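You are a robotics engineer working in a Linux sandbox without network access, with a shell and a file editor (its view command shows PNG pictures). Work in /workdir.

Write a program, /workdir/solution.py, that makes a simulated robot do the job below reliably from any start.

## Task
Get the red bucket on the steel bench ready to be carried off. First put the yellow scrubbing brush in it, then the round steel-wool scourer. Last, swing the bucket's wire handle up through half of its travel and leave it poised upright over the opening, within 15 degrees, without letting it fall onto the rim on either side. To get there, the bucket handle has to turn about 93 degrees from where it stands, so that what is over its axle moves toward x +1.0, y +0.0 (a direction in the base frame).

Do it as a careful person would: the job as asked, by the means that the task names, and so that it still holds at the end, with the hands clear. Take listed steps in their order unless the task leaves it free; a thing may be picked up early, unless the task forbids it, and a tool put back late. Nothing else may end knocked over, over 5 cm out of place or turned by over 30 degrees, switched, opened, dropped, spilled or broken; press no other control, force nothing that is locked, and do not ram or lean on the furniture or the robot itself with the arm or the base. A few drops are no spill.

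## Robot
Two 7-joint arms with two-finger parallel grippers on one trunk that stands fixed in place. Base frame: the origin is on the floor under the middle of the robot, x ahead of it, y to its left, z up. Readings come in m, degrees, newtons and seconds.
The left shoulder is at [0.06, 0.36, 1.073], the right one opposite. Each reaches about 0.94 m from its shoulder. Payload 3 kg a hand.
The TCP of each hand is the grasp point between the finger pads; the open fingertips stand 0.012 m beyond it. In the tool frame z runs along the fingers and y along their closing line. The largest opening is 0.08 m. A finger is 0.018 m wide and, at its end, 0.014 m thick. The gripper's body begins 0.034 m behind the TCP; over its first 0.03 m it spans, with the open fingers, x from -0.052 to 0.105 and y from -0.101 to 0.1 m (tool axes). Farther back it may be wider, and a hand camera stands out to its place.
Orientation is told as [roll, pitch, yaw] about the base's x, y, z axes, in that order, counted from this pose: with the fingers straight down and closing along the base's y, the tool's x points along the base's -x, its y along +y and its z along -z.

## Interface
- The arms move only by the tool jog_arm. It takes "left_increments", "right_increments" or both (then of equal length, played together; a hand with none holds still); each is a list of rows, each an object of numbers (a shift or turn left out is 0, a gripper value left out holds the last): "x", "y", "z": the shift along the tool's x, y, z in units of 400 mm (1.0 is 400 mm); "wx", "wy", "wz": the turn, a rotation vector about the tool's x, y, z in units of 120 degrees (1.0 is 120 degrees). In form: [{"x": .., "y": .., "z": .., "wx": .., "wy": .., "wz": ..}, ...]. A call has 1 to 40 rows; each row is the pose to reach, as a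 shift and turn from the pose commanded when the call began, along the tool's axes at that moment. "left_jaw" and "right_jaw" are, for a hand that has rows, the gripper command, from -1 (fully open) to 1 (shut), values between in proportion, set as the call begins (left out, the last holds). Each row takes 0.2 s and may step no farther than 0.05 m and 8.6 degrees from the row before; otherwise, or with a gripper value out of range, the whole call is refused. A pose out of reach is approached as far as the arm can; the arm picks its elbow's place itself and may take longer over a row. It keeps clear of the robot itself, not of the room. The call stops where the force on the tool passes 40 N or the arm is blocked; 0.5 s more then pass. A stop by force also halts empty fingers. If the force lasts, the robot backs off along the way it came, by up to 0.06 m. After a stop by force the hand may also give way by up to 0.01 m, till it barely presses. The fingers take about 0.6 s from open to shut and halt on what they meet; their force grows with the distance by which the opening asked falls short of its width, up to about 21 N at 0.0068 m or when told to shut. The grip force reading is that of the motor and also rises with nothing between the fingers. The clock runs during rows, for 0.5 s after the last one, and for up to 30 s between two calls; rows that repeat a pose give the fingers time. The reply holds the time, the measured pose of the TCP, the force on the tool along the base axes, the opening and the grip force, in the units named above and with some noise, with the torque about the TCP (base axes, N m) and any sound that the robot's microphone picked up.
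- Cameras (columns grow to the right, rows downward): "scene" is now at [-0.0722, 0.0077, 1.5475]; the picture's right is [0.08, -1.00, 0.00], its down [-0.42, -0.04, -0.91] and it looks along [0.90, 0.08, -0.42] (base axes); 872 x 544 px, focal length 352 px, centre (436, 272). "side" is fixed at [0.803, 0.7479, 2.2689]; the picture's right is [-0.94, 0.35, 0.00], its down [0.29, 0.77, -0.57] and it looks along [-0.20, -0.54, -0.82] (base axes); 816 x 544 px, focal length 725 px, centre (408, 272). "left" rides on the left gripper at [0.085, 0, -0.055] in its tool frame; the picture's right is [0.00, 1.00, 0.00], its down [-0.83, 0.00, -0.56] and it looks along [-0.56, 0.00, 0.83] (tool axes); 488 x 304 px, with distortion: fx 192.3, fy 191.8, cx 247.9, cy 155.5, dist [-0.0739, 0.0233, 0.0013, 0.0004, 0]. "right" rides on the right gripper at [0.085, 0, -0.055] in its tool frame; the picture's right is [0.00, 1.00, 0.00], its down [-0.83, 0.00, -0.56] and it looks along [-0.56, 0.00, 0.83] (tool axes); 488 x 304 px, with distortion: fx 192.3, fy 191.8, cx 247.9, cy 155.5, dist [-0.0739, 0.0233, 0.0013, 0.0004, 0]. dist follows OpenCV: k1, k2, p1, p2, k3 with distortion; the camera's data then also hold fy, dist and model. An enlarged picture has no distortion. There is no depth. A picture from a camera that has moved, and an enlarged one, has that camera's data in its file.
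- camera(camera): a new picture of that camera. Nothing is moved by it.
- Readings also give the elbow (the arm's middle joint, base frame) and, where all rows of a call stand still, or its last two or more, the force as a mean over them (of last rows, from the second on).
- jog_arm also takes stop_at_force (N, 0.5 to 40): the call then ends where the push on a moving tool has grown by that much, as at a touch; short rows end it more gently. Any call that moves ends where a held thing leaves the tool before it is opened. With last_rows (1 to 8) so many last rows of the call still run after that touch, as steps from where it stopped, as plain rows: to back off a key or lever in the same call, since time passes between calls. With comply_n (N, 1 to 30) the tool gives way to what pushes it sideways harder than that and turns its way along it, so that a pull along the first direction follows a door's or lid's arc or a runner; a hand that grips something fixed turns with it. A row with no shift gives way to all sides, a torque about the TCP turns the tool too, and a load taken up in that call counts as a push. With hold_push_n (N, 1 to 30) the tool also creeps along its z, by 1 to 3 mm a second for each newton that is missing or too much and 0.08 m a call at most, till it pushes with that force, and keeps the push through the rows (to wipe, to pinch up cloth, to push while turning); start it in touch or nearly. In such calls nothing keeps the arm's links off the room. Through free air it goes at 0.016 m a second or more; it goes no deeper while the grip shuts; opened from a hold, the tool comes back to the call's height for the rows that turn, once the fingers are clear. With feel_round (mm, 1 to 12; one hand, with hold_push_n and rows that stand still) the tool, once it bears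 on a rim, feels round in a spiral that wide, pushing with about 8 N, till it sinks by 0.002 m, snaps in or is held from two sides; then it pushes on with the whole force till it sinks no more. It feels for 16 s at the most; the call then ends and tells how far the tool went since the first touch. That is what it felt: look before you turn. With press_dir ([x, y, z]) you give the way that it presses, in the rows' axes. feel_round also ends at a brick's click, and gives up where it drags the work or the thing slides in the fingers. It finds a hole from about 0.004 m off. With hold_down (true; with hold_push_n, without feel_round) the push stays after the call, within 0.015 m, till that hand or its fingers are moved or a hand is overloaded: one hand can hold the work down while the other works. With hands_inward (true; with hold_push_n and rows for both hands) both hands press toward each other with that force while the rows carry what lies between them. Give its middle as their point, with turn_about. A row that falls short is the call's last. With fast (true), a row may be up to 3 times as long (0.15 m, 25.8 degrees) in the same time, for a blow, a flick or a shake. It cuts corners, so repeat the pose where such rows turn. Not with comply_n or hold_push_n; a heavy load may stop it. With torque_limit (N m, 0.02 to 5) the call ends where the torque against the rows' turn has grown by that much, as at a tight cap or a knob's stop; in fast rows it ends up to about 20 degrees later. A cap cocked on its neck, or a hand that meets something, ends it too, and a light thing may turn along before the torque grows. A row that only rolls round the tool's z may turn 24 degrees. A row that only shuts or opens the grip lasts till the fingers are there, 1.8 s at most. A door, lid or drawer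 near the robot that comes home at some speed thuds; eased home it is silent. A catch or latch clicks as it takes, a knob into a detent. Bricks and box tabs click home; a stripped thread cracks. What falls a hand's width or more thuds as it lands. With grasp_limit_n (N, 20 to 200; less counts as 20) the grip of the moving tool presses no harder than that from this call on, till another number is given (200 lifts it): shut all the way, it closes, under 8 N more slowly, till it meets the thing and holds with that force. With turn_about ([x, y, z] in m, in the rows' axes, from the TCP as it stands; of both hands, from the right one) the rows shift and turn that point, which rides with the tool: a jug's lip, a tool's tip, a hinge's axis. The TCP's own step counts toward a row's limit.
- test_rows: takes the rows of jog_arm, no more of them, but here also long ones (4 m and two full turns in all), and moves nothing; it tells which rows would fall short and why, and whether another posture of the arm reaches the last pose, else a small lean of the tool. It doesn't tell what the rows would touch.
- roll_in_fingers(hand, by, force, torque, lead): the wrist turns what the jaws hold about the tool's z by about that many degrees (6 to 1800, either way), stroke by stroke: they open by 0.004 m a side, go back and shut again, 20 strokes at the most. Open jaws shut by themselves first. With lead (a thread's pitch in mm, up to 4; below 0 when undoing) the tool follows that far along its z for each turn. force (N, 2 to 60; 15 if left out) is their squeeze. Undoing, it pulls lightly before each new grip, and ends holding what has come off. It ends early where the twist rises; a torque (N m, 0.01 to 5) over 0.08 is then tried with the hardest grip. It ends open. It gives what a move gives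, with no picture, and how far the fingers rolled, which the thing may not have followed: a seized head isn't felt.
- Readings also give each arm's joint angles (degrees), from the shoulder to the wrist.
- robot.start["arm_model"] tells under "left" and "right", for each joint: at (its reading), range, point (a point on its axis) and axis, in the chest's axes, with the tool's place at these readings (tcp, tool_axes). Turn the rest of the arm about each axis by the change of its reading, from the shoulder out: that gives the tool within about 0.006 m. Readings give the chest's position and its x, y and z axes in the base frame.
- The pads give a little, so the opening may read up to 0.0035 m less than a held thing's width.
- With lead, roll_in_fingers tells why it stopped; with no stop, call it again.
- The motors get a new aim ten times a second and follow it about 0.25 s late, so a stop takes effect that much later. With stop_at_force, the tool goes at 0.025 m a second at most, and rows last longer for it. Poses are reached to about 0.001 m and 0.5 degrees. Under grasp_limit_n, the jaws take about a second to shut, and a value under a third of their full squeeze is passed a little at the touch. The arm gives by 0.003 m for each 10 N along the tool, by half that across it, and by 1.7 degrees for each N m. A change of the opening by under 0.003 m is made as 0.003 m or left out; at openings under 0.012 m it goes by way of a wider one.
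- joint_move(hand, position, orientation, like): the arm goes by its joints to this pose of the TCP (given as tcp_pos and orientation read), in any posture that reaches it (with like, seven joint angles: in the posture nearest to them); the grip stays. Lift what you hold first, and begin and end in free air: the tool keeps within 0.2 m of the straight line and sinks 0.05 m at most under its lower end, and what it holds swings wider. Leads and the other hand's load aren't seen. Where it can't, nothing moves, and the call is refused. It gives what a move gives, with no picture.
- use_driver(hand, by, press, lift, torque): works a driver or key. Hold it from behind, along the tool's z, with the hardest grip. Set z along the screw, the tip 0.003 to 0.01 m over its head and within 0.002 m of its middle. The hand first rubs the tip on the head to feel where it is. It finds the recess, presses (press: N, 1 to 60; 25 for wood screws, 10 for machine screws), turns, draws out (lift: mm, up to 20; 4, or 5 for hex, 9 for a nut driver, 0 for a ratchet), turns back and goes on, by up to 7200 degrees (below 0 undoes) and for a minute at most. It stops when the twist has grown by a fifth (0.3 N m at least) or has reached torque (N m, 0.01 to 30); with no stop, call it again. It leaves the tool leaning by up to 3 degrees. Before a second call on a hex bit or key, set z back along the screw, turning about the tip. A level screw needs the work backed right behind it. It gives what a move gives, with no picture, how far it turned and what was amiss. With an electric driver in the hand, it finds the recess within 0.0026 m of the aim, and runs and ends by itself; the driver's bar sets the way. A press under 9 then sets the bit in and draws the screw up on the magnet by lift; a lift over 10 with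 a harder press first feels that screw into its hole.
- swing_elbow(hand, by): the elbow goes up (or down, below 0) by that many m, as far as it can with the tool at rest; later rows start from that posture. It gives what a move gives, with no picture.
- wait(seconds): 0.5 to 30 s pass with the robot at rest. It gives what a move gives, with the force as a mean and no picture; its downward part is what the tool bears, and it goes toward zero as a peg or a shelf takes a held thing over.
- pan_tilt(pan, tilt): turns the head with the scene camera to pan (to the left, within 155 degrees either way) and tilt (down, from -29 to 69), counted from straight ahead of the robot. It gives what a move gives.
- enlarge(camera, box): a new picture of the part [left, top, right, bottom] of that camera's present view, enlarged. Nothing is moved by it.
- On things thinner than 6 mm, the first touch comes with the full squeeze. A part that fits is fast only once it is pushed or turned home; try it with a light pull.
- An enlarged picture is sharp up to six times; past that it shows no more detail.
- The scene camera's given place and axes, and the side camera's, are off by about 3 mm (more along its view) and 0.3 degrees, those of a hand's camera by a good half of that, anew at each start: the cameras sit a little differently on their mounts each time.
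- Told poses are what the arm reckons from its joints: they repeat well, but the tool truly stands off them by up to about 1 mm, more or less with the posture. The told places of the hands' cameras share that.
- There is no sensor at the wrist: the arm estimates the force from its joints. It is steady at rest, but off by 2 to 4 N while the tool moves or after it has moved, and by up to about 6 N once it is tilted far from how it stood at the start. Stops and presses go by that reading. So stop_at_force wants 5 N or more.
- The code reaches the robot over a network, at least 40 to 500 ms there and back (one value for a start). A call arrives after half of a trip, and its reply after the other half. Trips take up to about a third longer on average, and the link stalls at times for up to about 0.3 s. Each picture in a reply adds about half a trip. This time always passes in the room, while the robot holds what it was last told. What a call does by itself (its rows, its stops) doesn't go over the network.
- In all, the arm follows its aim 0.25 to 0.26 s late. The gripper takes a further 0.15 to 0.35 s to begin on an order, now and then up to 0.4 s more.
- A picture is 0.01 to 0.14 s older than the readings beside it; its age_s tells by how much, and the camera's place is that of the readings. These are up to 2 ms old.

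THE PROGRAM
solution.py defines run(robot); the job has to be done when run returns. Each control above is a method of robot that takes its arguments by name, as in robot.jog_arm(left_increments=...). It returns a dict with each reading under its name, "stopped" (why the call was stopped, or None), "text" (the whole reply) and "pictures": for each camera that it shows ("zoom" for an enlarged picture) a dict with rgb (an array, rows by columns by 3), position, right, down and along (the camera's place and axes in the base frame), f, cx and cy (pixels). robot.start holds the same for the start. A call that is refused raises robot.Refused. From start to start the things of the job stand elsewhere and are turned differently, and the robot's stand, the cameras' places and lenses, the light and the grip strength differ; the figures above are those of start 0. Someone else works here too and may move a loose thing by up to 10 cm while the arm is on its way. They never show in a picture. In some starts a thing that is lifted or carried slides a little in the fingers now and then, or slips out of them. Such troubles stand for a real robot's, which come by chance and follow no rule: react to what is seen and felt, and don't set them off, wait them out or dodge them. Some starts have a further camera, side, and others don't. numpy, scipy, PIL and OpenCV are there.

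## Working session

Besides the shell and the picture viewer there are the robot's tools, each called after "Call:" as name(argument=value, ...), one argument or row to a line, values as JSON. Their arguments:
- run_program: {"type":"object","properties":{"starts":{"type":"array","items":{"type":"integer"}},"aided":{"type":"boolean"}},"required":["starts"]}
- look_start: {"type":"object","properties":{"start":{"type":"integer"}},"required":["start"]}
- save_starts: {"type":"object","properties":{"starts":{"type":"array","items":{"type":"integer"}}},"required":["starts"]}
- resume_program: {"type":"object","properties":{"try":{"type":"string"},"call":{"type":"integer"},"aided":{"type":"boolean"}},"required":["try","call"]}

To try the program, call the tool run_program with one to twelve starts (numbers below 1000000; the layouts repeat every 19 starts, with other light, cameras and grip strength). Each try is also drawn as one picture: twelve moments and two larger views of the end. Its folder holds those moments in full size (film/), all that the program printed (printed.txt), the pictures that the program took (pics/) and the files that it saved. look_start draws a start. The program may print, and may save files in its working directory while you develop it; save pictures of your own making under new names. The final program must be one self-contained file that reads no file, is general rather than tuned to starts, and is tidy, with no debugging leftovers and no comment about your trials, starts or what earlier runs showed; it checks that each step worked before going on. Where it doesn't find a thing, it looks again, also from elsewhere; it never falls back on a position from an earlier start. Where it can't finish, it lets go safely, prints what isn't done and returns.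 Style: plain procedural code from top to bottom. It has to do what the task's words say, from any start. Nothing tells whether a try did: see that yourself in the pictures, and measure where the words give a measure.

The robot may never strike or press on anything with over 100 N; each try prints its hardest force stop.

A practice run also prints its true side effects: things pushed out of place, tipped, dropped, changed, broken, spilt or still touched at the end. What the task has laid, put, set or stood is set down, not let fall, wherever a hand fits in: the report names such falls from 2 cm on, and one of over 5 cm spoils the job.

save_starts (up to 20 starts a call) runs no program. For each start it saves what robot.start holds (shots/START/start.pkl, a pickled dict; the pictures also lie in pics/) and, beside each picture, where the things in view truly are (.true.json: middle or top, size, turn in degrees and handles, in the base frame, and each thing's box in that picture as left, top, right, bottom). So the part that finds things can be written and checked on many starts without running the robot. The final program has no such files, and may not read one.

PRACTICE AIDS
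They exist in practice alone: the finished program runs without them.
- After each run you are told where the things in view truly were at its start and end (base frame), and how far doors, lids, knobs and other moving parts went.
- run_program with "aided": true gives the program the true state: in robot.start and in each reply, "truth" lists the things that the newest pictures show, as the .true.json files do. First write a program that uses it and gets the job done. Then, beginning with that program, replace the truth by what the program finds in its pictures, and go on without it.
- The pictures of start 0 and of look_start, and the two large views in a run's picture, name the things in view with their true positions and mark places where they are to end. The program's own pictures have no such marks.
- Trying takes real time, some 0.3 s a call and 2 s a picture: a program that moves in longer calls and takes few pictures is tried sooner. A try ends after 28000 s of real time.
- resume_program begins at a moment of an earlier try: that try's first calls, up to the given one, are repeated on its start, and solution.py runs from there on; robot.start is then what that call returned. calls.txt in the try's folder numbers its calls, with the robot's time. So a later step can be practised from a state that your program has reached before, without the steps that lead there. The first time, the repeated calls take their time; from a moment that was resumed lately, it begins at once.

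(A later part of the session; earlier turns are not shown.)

View /workdir/runs/032_start96/film.png

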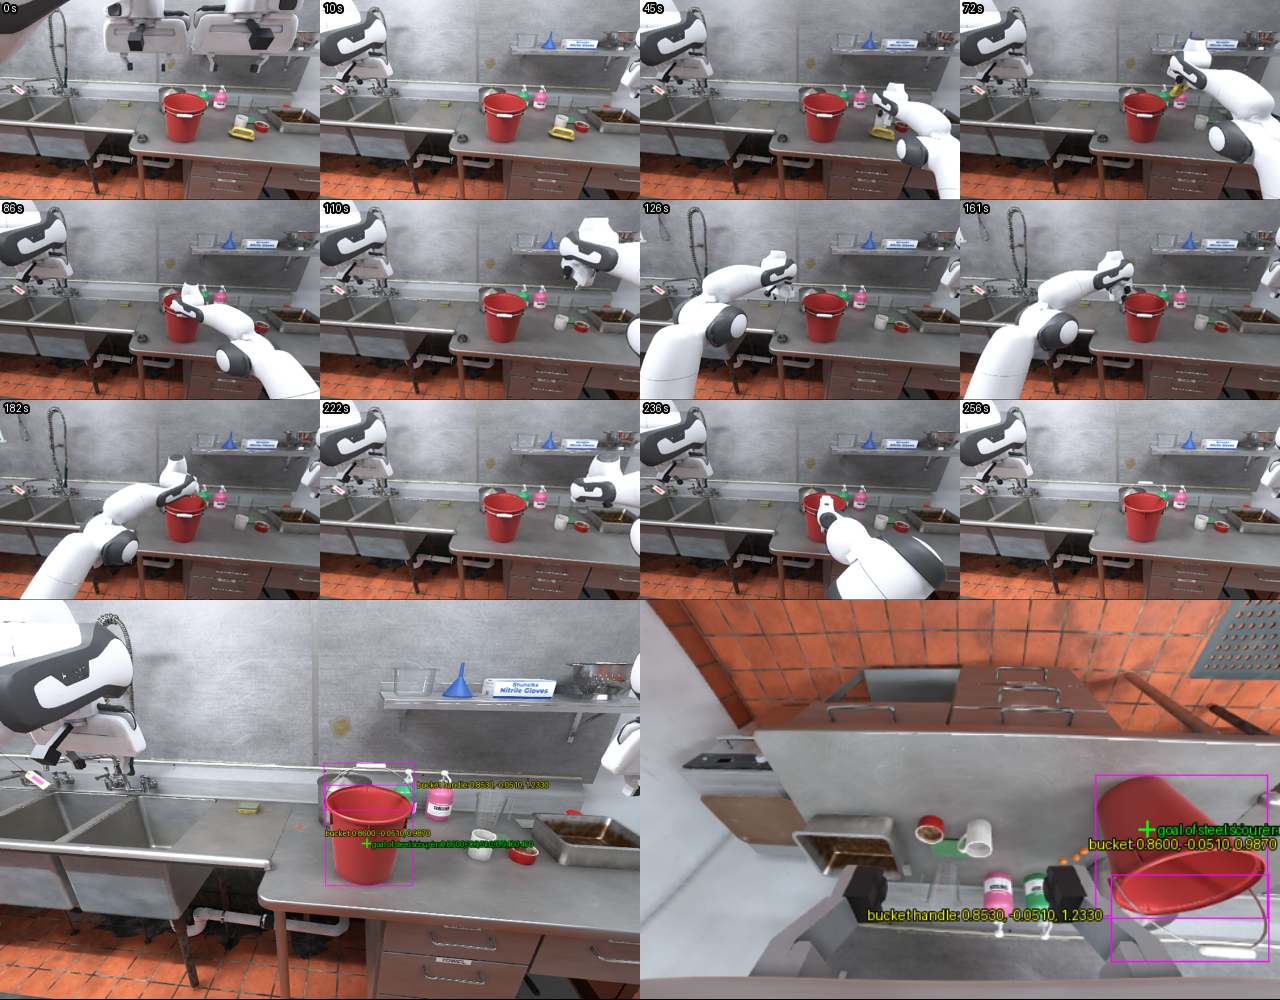

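View /workdir/runs/032_start86/film.png

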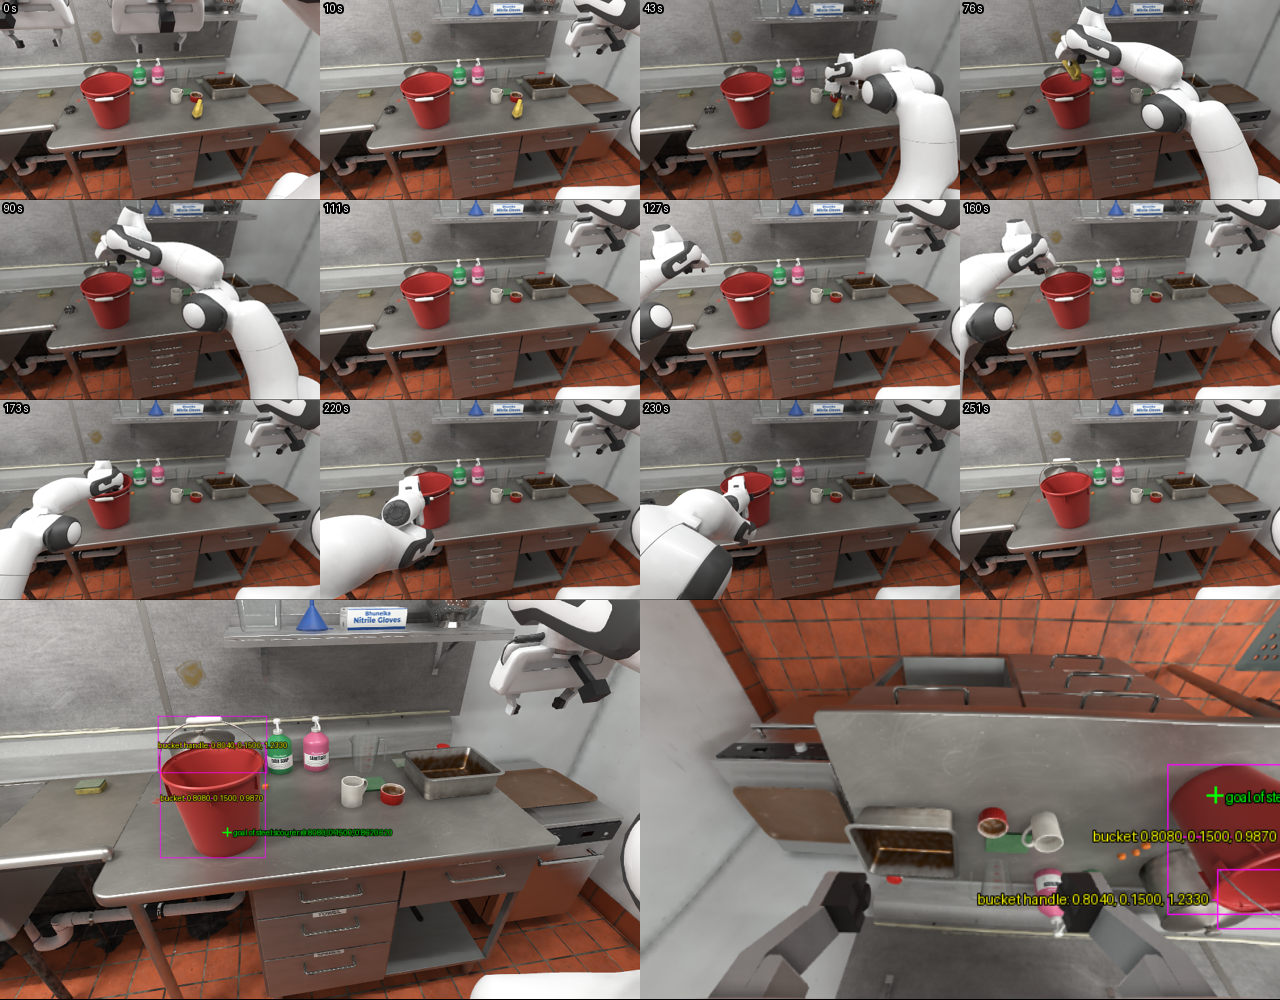

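Call:
run_program(
  starts=[98,99,100,101,102,103,104,105,106,107,108,109],
)

```text
start 98: the program ran to its end; ended at 230 s after 76 calls; force stops 0; side effects: none; picture: runs/033_start98/film.png
truly, at the start (base frame, m): scrubbing brush middle [0.742, -0.193, 0.897], turned 87.0 degrees; bucket middle [0.655, 0.049, 0.987], turned -90.0 degrees; steel scourer middle [0.743, 0.251, 0.872], turned -77.0 degrees; bucket handle middle [0.522, 0.049, 1.093], turned to 93.0 degrees (shut 93.0, open -93.0)
truly, at the end (base frame, m): scrubbing brush middle [0.65, 0.052, 0.901], turned 24.0 degrees; bucket middle [0.658, 0.049, 0.987], turned -90.0 degrees; steel scourer middle [0.657, 0.0, 0.892], turned 178.0 degrees; bucket handle middle [0.657, 0.049, 1.233], turned to 0.2 degrees (shut 93.0, open -93.0)
truly, parts that move: bucket handle turns from 93 (shut) to -93 (open) degrees: 93 at the start, 0.2 to 93 on the way, 0.2 at the end; dish soap pump slides from 0 (shut) to 20 (open) mm: -0 at the start, -0 to -0 on the way, -0 at the end; sanitiser pump slides from 0 (shut) to 20 (open) mm: -0 at the start, -0 to -0 on the way, -0 at the end; utensil drawer slides from 0 (shut) to 400 (open) mm: 0 at the start, 0 to 0 on the way, 0 at the end; towel drawer slides from 0 (shut) to 400 (open) mm: 0 at the start, 0 to 0 on the way, 0 at the end
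The brush and the scourer are in the bucket, and its handle stands upright.

start 99: the program ran to its end; ended at 234 s after 77 calls; force stops 0; side effects: none; picture: runs/033_start99/film.png
truly, at the start (base frame, m): scrubbing brush middle [0.62, -0.317, 0.897], turned 12.0 degrees; bucket middle [0.755, -0.001, 0.987], turned -90.0 degrees; steel scourer middle [0.817, 0.261, 0.872], turned 76.0 degrees; bucket handle middle [0.622, -0.001, 1.093], turned to 93.0 degrees (shut 93.0, open -93.0)
truly, at the end (base frame, m): scrubbing brush middle [0.745, 0.021, 0.901], turned -140.0 degrees; bucket middle [0.756, -0.001, 0.987], turned -90.0 degrees; steel scourer middle [0.8, -0.051, 0.876], turned 98.0 degrees; bucket handle middle [0.755, -0.001, 1.233], turned to 0.3 degrees (shut 93.0, open -93.0)
truly, parts that move: bucket handle turns from 93 (shut) to -93 (open) degrees: 93 at the start, 0.3 to 93 on the way, 0.3 at the end; utensil drawer slides from 0 (shut) to 400 (open) mm: 0 at the start, 0 to 0 on the way, 0 at the end; towel drawer slides from 0 (shut) to 400 (open) mm: 0 at the start, 0 to 0 on the way, 0 at the end
The brush and the scourer are in the bucket, and its handle stands upright.

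start 100: the program ran to its end; ended at 233 s after 75 calls; force stops 0; side effects: none; picture: runs/033_start100/film.png
truly, at the start (base frame, m): scrubbing brush middle [0.608, -0.301, 0.897], turned -169.0 degrees; bucket middle [0.705, 0.149, 0.987], turned -90.0 degrees; steel scourer middle [0.604, 0.427, 0.872], turned 100.0 degrees; bucket handle middle [0.572, 0.149, 1.093], turned to 93.0 degrees (shut 93.0, open -93.0)
truly, at the end (base frame, m): scrubbing brush middle [0.71, 0.158, 0.901], turned 38.0 degrees; bucket middle [0.706, 0.149, 0.987], turned -90.0 degrees; steel scourer middle [0.745, 0.097, 0.876], turned 24.0 degrees; bucket handle middle [0.706, 0.149, 1.233], turned to -0.2 degrees (shut 93.0, open -93.0)
truly, parts that move: bucket handle turns from 93 (shut) to -93 (open) degrees: 93 at the start, -0.2 to 93 on the way, -0.2 at the end; utensil drawer slides from 0 (shut) to 400 (open) mm: 0 at the start, 0 to 0 on the way, 0 at the end; cutlery drawer slides from 0 (shut) to 400 (open) mm: 0 at the start, 0 to 0 on the way, 0 at the end; dish soap pump slides from 0 (shut) to 20 (open) mm: -0 at the start, -0 to -0 on the way, -0 at the end
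The brush and the scourer are in the bucket, and its handle stands upright.

start 101: the program ran to its end; ended at 246 s after 84 calls; force stops 0; side effects: none; picture: runs/033_start101/film.png
truly, at the start (base frame, m): scrubbing brush middle [0.747, -0.383, 0.897], turned -6.0 degrees; bucket middle [0.805, 0.099, 0.987], turned -90.0 degrees; steel scourer middle [0.942, 0.395, 0.872], turned 50.0 degrees; bucket handle middle [0.672, 0.099, 1.093], turned to 93.0 degrees (shut 93.0, open -93.0)
truly, at the end (base frame, m): scrubbing brush middle [0.824, 0.108, 0.901], turned -162.0 degrees; bucket middle [0.806, 0.1, 0.987], turned -90.0 degrees; steel scourer middle [0.81, 0.164, 0.891], turned 113.0 degrees; bucket handle middle [0.804, 0.1, 1.233], turned to 0.6 degrees (shut 93.0, open -93.0)
truly, parts that move: bucket handle turns from 93 (shut) to -93 (open) degrees: 93 at the start, 0.6 to 93 on the way, 0.6 at the end; utensil drawer slides from 0 (shut) to 400 (open) mm: 0 at the start, 0 to 0 on the way, 0 at the end; cutlery drawer slides from 0 (shut) to 400 (open) mm: 0 at the start, 0 to 0 on the way, 0 at the end
The brush and the scourer are in the bucket, and its handle stands upright.

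start 102: the program ran to its end; ended at 257 s after 80 calls; force stops 0; side effects: none; picture: runs/033_start102/film.png
truly, at the start (base frame, m): scrubbing brush middle [0.55, -0.288, 0.897], turned -146.0 degrees; bucket middle [0.655, 0.049, 0.987], turned -90.0 degrees; steel scourer middle [0.521, 0.133, 0.872], turned 151.0 degrees; bucket handle middle [0.522, 0.049, 1.093], turned to 93.0 degrees (shut 93.0, open -93.0)
truly, at the end (base frame, m): scrubbing brush middle [0.656, 0.05, 0.901], turned -116.0 degrees; bucket middle [0.661, 0.049, 0.987], turned -90.0 degrees; steel scourer middle [0.716, 0.017, 0.876], turned -30.0 degrees; bucket handle middle [0.658, 0.049, 1.233], turned to 1.4 degrees (shut 93.0, open -93.0)
truly, parts that move: bucket handle turns from 93 (shut) to -93 (open) degrees: 93 at the start, 1.4 to 93 on the way, 1.4 at the end; utensil drawer slides from 0 (shut) to 400 (open) mm: 0 at the start, 0 to 0 on the way, 0 at the end; towel drawer slides from 0 (shut) to 400 (open) mm: 0 at the start, 0 to 0 on the way, 0 at the end; dish soap pump slides from 0 (shut) to 20 (open) mm: -0 at the start, -0 to -0 on the way, -0 at the end
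The brush and the scourer are in the bucket, and its handle stands upright.

start 103: the program ran to its end; ended at 234 s after 75 calls; force stops 0; side effects: none; picture: runs/033_start103/film.png
truly, at the start (base frame, m): scrubbing brush middle [0.689, -0.366, 0.897], turned 64.0 degrees; bucket middle [0.755, 0.1, 0.987], turned -90.0 degrees; steel scourer middle [0.645, 0.193, 0.872], turned 105.0 degrees; bucket handle middle [0.623, 0.1, 1.093], turned to 93.0 degrees (shut 93.0, open -93.0)
truly, at the end (base frame, m): scrubbing brush middle [0.739, 0.105, 0.901], turned -141.0 degrees; bucket middle [0.756, 0.1, 0.987], turned -90.0 degrees; steel scourer middle [0.779, 0.048, 0.876], turned 52.0 degrees; bucket handle middle [0.753, 0.1, 1.233], turned to 1.5 degrees (shut 93.0, open -93.0)
truly, parts that move: bucket handle turns from 93 (shut) to -93 (open) degrees: 93 at the start, 1.5 to 93 on the way, 1.5 at the end; utensil drawer slides from 0 (shut) to 400 (open) mm: 0 at the start, 0 to 0 on the way, 0 at the end; cutlery drawer slides from 0 (shut) to 400 (open) mm: 0 at the start, 0 to 0 on the way, 0 at the end
The brush and the scourer are in the bucket, and its handle stands upright.

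start 104: the program ran to its end; ended at 239 s after 80 calls; force stops 0; side effects: none; picture: runs/033_start104/film.png
truly, at the start (base frame, m): scrubbing brush middle [0.769, -0.238, 0.897], turned 56.0 degrees; bucket middle [0.655, 0.049, 0.987], turned -90.0 degrees; steel scourer middle [0.748, 0.348, 0.872], turned 170.0 degrees; bucket handle middle [0.522, 0.049, 1.093], turned to 93.0 degrees (shut 93.0, open -93.0)
truly, at the end (base frame, m): scrubbing brush middle [0.645, 0.046, 0.901], turned 34.0 degrees; bucket middle [0.656, 0.049, 0.987], turned -90.0 degrees; steel scourer middle [0.684, -0.009, 0.876], turned -81.0 degrees; bucket handle middle [0.655, 0.049, 1.233], turned to 0.4 degrees (shut 93.0, open -93.0)
truly, parts that move: bucket handle turns from 93 (shut) to -93 (open) degrees: 93 at the start, 0.4 to 93 on the way, 0.4 at the end; sanitiser pump slides from 0 (shut) to 20 (open) mm: -0 at the start, -0 to -0 on the way, -0 at the end; dish soap pump slides from 0 (shut) to 20 (open) mm: -0 at the start, -0 to -0 on the way, -0 at the end; utensil drawer slides from 0 (shut) to 400 (open) mm: 0 at the start, 0 to 0 on the way, 0 at the end
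The brush and the scourer are in the bucket, and its handle stands upright.

start 105: the program ran to its end; ended at 277 s after 86 calls; force stops 0; side effects: none; picture: runs/033_start105/film.png
truly, at the start (base frame, m): scrubbing brush middle [0.761, -0.402, 0.897], turned 151.0 degrees; bucket middle [0.805, 0.149, 0.987], turned -90.0 degrees; steel scourer middle [0.93, 0.448, 0.872], turned -86.0 degrees; bucket handle middle [0.672, 0.149, 1.093], turned to 93.0 degrees (shut 93.0, open -93.0)
truly, at the end (base frame, m): scrubbing brush middle [0.85, 0.136, 0.901], turned 65.0 degrees; bucket middle [0.806, 0.15, 0.987], turned -90.0 degrees; steel scourer middle [0.781, 0.152, 0.876], turned -97.0 degrees; bucket handle middle [0.803, 0.15, 1.233], turned to 1.1 degrees (shut 93.0, open -93.0)
truly, parts that move: bucket handle turns from 93 (shut) to -93 (open) degrees: 93 at the start, 1.1 to 93 on the way, 1.1 at the end; utensil drawer slides from 0 (shut) to 400 (open) mm: 0 at the start, 0 to 0 on the way, 0 at the end; cutlery drawer slides from 0 (shut) to 400 (open) mm: 0 at the start, 0 to 0 on the way, 0 at the end
The brush and the scourer are in the bucket, and its handle stands upright.

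start 106: the program ran to its end; ended at 258 s after 82 calls; force stops 0; side effects: none; picture: runs/033_start106/film.png
truly, at the start (base frame, m): scrubbing brush middle [0.711, -0.241, 0.897], turned 54.0 degrees; bucket middle [0.805, 0.099, 0.987], turned -90.0 degrees; steel scourer middle [0.667, 0.278, 0.872], turned -91.0 degrees; bucket handle middle [0.672, 0.099, 1.093], turned to 93.0 degrees (shut 93.0, open -93.0)
truly, at the end (base frame, m): scrubbing brush middle [0.823, 0.112, 0.901], turned -140.0 degrees; bucket middle [0.807, 0.1, 0.987], turned -90.0 degrees; steel scourer middle [0.847, 0.037, 0.891], turned -177.0 degrees; bucket handle middle [0.807, 0.1, 1.233], turned to 0.1 degrees (shut 93.0, open -93.0)
truly, parts that move: bucket handle turns from 93 (shut) to -93 (open) degrees: 93 at the start, 0.1 to 93 on the way, 0.1 at the end; utensil drawer slides from 0 (shut) to 400 (open) mm: 0 at the start, 0 to 0 on the way, 0 at the end
The brush and the scourer are in the bucket, and its handle stands upright.

start 107: the program ran to its end; ended at 281 s after 89 calls; force stops 0; side effects: none; picture: runs/033_start107/film.png
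truly, at the start (base frame, m): scrubbing brush middle [0.732, -0.542, 0.897], turned -106.0 degrees; bucket middle [0.805, -0.001, 0.987], turned -90.0 degrees; steel scourer middle [0.735, 0.277, 0.872], turned 78.0 degrees; bucket handle middle [0.672, -0.001, 1.093], turned to 93.0 degrees (shut 93.0, open -93.0)
truly, at the end (base frame, m): scrubbing brush middle [0.801, -0.003, 0.901], turned 21.0 degrees; bucket middle [0.806, -0.001, 0.987], turned -90.0 degrees; steel scourer middle [0.843, -0.06, 0.892], turned 12.0 degrees; bucket handle middle [0.806, -0.001, 1.233], turned to 0.0 degrees (shut 93.0, open -93.0)
truly, parts that move: bucket handle turns from 93 (shut) to -93 (open) degrees: 93 at the start, 0 to 93 on the way, 0 at the end; utensil drawer slides from 0 (shut) to 400 (open) mm: 0 at the start, 0 to 0 on the way, 0 at the end; cutlery drawer slides from 0 (shut) to 400 (open) mm: 0 at the start, 0 to 0 on the way, 0 at the end
The brush and the scourer are in the bucket, and its handle stands upright.

start 108: the program ran to its end; ended at 226 s after 75 calls; force stops 0; side effects: none; picture: runs/033_start108/film.png
truly, at the start (base frame, m): scrubbing brush middle [0.662, -0.15, 0.897], turned 42.0 degrees; bucket middle [0.755, 0.099, 0.987], turned -90.0 degrees; steel scourer middle [0.668, 0.282, 0.872], turned -86.0 degrees; bucket handle middle [0.622, 0.099, 1.093], turned to 93.0 degrees (shut 93.0, open -93.0)
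truly, at the end (base frame, m): scrubbing brush middle [0.746, 0.097, 0.901], turned -151.0 degrees; bucket middle [0.755, 0.099, 0.987], turned -90.0 degrees; steel scourer middle [0.795, 0.038, 0.892], turned -172.0 degrees; bucket handle middle [0.755, 0.099, 1.233], turned to 0.0 degrees (shut 93.0, open -93.0)
truly, parts that move: bucket handle turns from 93 (shut) to -93 (open) degrees: 93 at the start, 0 to 93 on the way, 0 at the end; utensil drawer slides from 0 (shut) to 400 (open) mm: 0 at the start, 0 to 0 on the way, 0 at the end; towel drawer slides from 0 (shut) to 400 (open) mm: 0 at the start, 0 to 0 on the way, 0 at the end; dish soap pump slides from 0 (shut) to 20 (open) mm: -0 at the start, -0 to -0 on the way, -0 at the end
The brush and the scourer are in the bucket, and its handle stands upright.

start 109: the program ran to its end; ended at 221 s after 74 calls; force stops 0; side effects: none; picture: runs/033_start109/film.png
truly, at the start (base frame, m): scrubbing brush middle [0.588, -0.267, 0.897], turned 136.0 degrees; bucket middle [0.655, 0.049, 0.987], turned -90.0 degrees; steel scourer middle [0.695, 0.296, 0.872], turned 6.0 degrees; bucket handle middle [0.522, 0.049, 1.093], turned to 93.0 degrees (shut 93.0, open -93.0)
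truly, at the end (base frame, m): scrubbing brush middle [0.656, 0.054, 0.901], turned 158.0 degrees; bucket middle [0.66, 0.049, 0.987], turned -90.0 degrees; steel scourer middle [0.622, -0.011, 0.89], turned 11.0 degrees; bucket handle middle [0.659, 0.049, 1.233], turned to 0.6 degrees (shut 93.0, open -93.0)
truly, parts that move: bucket handle turns from 93 (shut) to -93 (open) degrees: 93 at the start, 0.6 to 93 on the way, 0.6 at the end; utensil drawer slides from 0 (shut) to 400 (open) mm: 0 at the start, 0 to 0 on the way, 0 at the end; towel drawer slides from 0 (shut) to 400 (open) mm: 0 at the start, 0 to 0 on the way, 0 at the end; dish soap pump slides from 0 (shut) to 20 (open) mm: -0 at the start, -0 to -0 on the way, -0 at the end
The brush and the scourer are in the bucket, and its handle stands upright.
```

```bash
cd /workdir && for d in runs/032_* runs/033_*; do printf "%s waits=%s " $(basename $d) $(grep -c wait $d/calls.txt); awk '{c=$4; m=(c=="joint_move")?"J":(c=="jog_arm")?"g":(c=="camera")?"c":(c=="enlarge")?"E":(c=="wait")?"W":"?"; printf "%s", m} END{print ""}' $d/calls.txt; done; ls runs/033_start107/pics | tr '\n' ' '
```

```text
032_start86 waits=1 JJcEccccccgJccgcgcggJJJcgcgggJcEJJccccgJJccgcgcggJJcgcgggJcEcgJJccgcgcgcggWcJc
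032_start87 waits=1 JJcEccccccgJccgcgcggJJcgcgggJcEJJccccgJccgcgcggJcgcgggJcEcgJJccgcgcgcggWcJc
032_start88 waits=1 JJcEccccccgJccgcgcggJJcgcgggJcEJJccccgJccgcgcggJJcgcgggJcEcJgJJccgcgcgcggWcJc
032_start89 waits=1 JJcEccccccgJccggJccgcgcggJJcgcgggJcEJJccccgJccgcgcggJcgcgggJcEcgJJccgcgcgcggWcJc
032_start90 waits=1 JJcEccccccgJccgcgcggJcgcgggJcEJccccgJccgcgcggJJcgcgggJcEcgJJccgcgcgcggWcJc
032_start91 waits=1 JJcEccccccgJccgcgcggJcgcgggJcEJccccgJccgcgcggJJcgcgggJcEcJgJJccgcgcgcggWcJc
032_start92 waits=1 JJcEccccccgJccgcggJccgcgcggJJJcgcgggJcEJJccccgJccgcgcggJcgcgggJcEcgJJccgcgcgcggWcJc
032_start93 waits=1 JJcEccccccgJccgcgcggJcgcgggJcEJccccgJccgcgcggJJcgcgggJcEcJgJccgcgcgcggWcJc
032_start94 waits=1 JJcEccccccgJccggJccgcgcggJcgcgggJJcEJccccgJccgcgcggJcgcgggJcEcgJJccgcgcgcggWcJc
032_start95 waits=1 JJcEccccccgJccgcggJccggccgcgcggJcgcgggJcEJJccccgJccgcgcggJcgcgggJcEcgJccgcgcgcggWcJc
032_start96 waits=1 JJcEccccccgJccgcgcggJJcgcgggJcEJJccccgJccgcgcggJJcgcgggJcEcJJgJJccgcgcgcggWcJc
032_start97 waits=1 JJcEccccccgJccgcgcggJJcgcgggJcEJJccccgJccgcgcggJcgcgggJcEcgJJccgcgcgcggWcJc
033_start100 waits=1 JJcEccccccgJccgcgcggJJcgcgggJcEJJccccgJccgcgcggJcgcgggJcEcgJJccgcgcgcggWcJc
033_start101 waits=1 JJcEccccccgJccggJccgcgcggJJJcgcgggJcEJJccccgJJccgcgcggJJcgcgggJcEcgJJccgcgcgcggWcJc
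033_start102 waits=1 JJcEccccccgJccgcggJccgcgcggJcgcgggJcEJccccgJccgcgcggJcgcgggJcEcgJJccgcgcgcggWcJc
033_start103 waits=1 JJcEccccccgJccgcgcggJJcgcgggJcEJJccccgJccgcgcggJcgcgggJcEcgJJccgcgcgcggWcJc
033_start104 waits=1 JJcEccccccgJccggJccgcgcggJJcgcgggJcEJccccgJccgcgcggJJcgcgggJcEcgJJccgcgcgcggWcJc
033_start105 waits=1 JJcEccccccgJccggJccgcgcggJJJJcgcgggJcEJJccccgJJccgcgcggJJcgcgggJcEcgJJccgcgcgcggWcJc
033_start106 waits=1 JJcEccccccgJccgcggJccgcgcggJJcgcgggJcEJJccccgJccgcgcggJcgcgggJcEcgJJccgcgcgcggWcJc
033_start107 waits=1 JJcEccccccgJccgcggJccggccgcgcggJJcgcgggJcEJJccccgJccgcgcgggJJcgcgggJcEcJgJJccgcgcgcggWcJc
033_start108 waits=1 JJcEccccccgJccgcgcggJJcgcgggJcEJJccccgJccgcgcggJcgcgggJcEcgJJccgcgcgcggWcJc
033_start109 waits=1 JJcEccccccgJccgcgcggJcgcgggJcEJccccgJccgcgcggJJcgcgggJcEcgJJccgcgcgcggWcJc
033_start98 waits=1 JJcEccccccgJccgcgcggJJcgcgggJcEJccccgJJccgcgcggJJcgcgggJcEcgJJccgcgcgcggWcJc
033_start99 waits=1 JJcEccccccgJccgcgcggJJcgcgggJcEJJccccgJccgcgcggJJcgcgggJcEcJgJJccgcgcgcggWcJc
000_left.json 000_left.png 000_right.json 000_right.png 000_scene.json 000_scene.png 000_side.json 000_side.png 003_scene.json 003_scene.png 004_zoom.json 004_zoom.png 005_left.json 005_left.png 006_right.json 006_right.png 007_scene.json 007_scene.png 008_scene.json 008_scene.png 009_left.json 009_left.png 010_right.json 010_right.png 014_scene.json 014_scene.png 015_right.json 015_right.png 018_right.json 018_right.png 024_scene.json 024_scene.png 025_right.json 025_right.png 029_scene.json 029_scene.png 030_right.json 030_right.png 033_right.json 033_right.png 036_right.json 036_right.png 043_scene.json 043_scene.png 046_scene.json 046_scene.png 052_right.json 052_right.png 053_zoom.json 053_zoom.png 057_scene.json 057_scene.png 058_scene.json 058_scene.png 059_left.json 059_left.png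 060_right.json 060_right.png 064_scene.json 064_scene.png 065_left.json 065_left.png 068_left.json 068_left.png 070_left.json 070_left.png 078_scene.json 078_scene.png 080_scene.json 080_scene.png 086_left.json 086_left.png 087_zoom.json 087_zoom.png 088_scene.json 088_scene.png 095_scene.json 095_scene.png 096_right.json 096_right.png 098_scene.json 098_scene.png 100_scene.json 100_scene.png 102_scene.json 102_scene.png 107_right.json 107_right.png 109_scene.json 109_scene.png 
```

View /workdir/runs/033_start107/film.png

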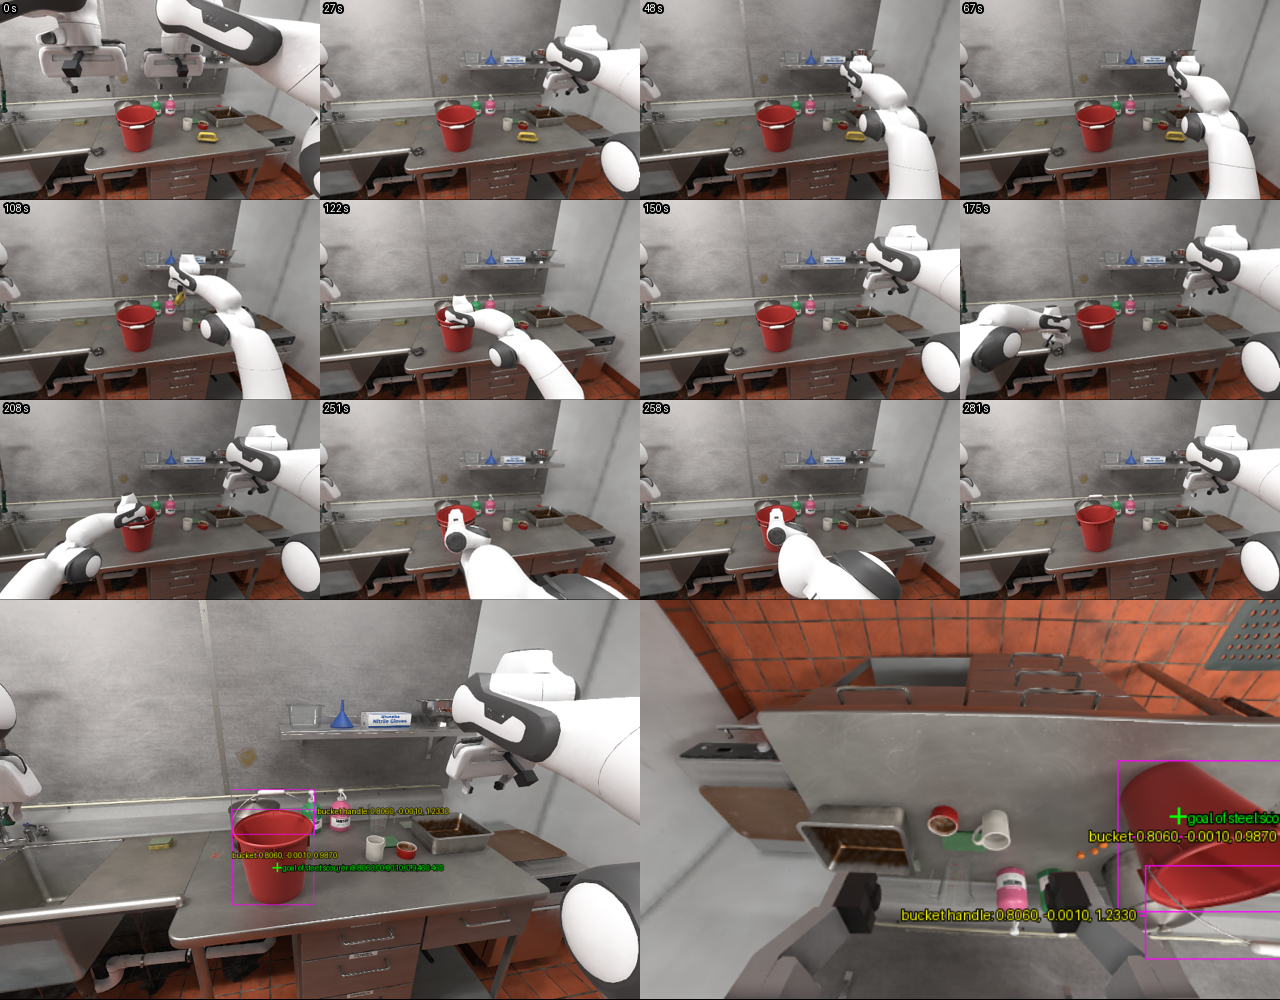

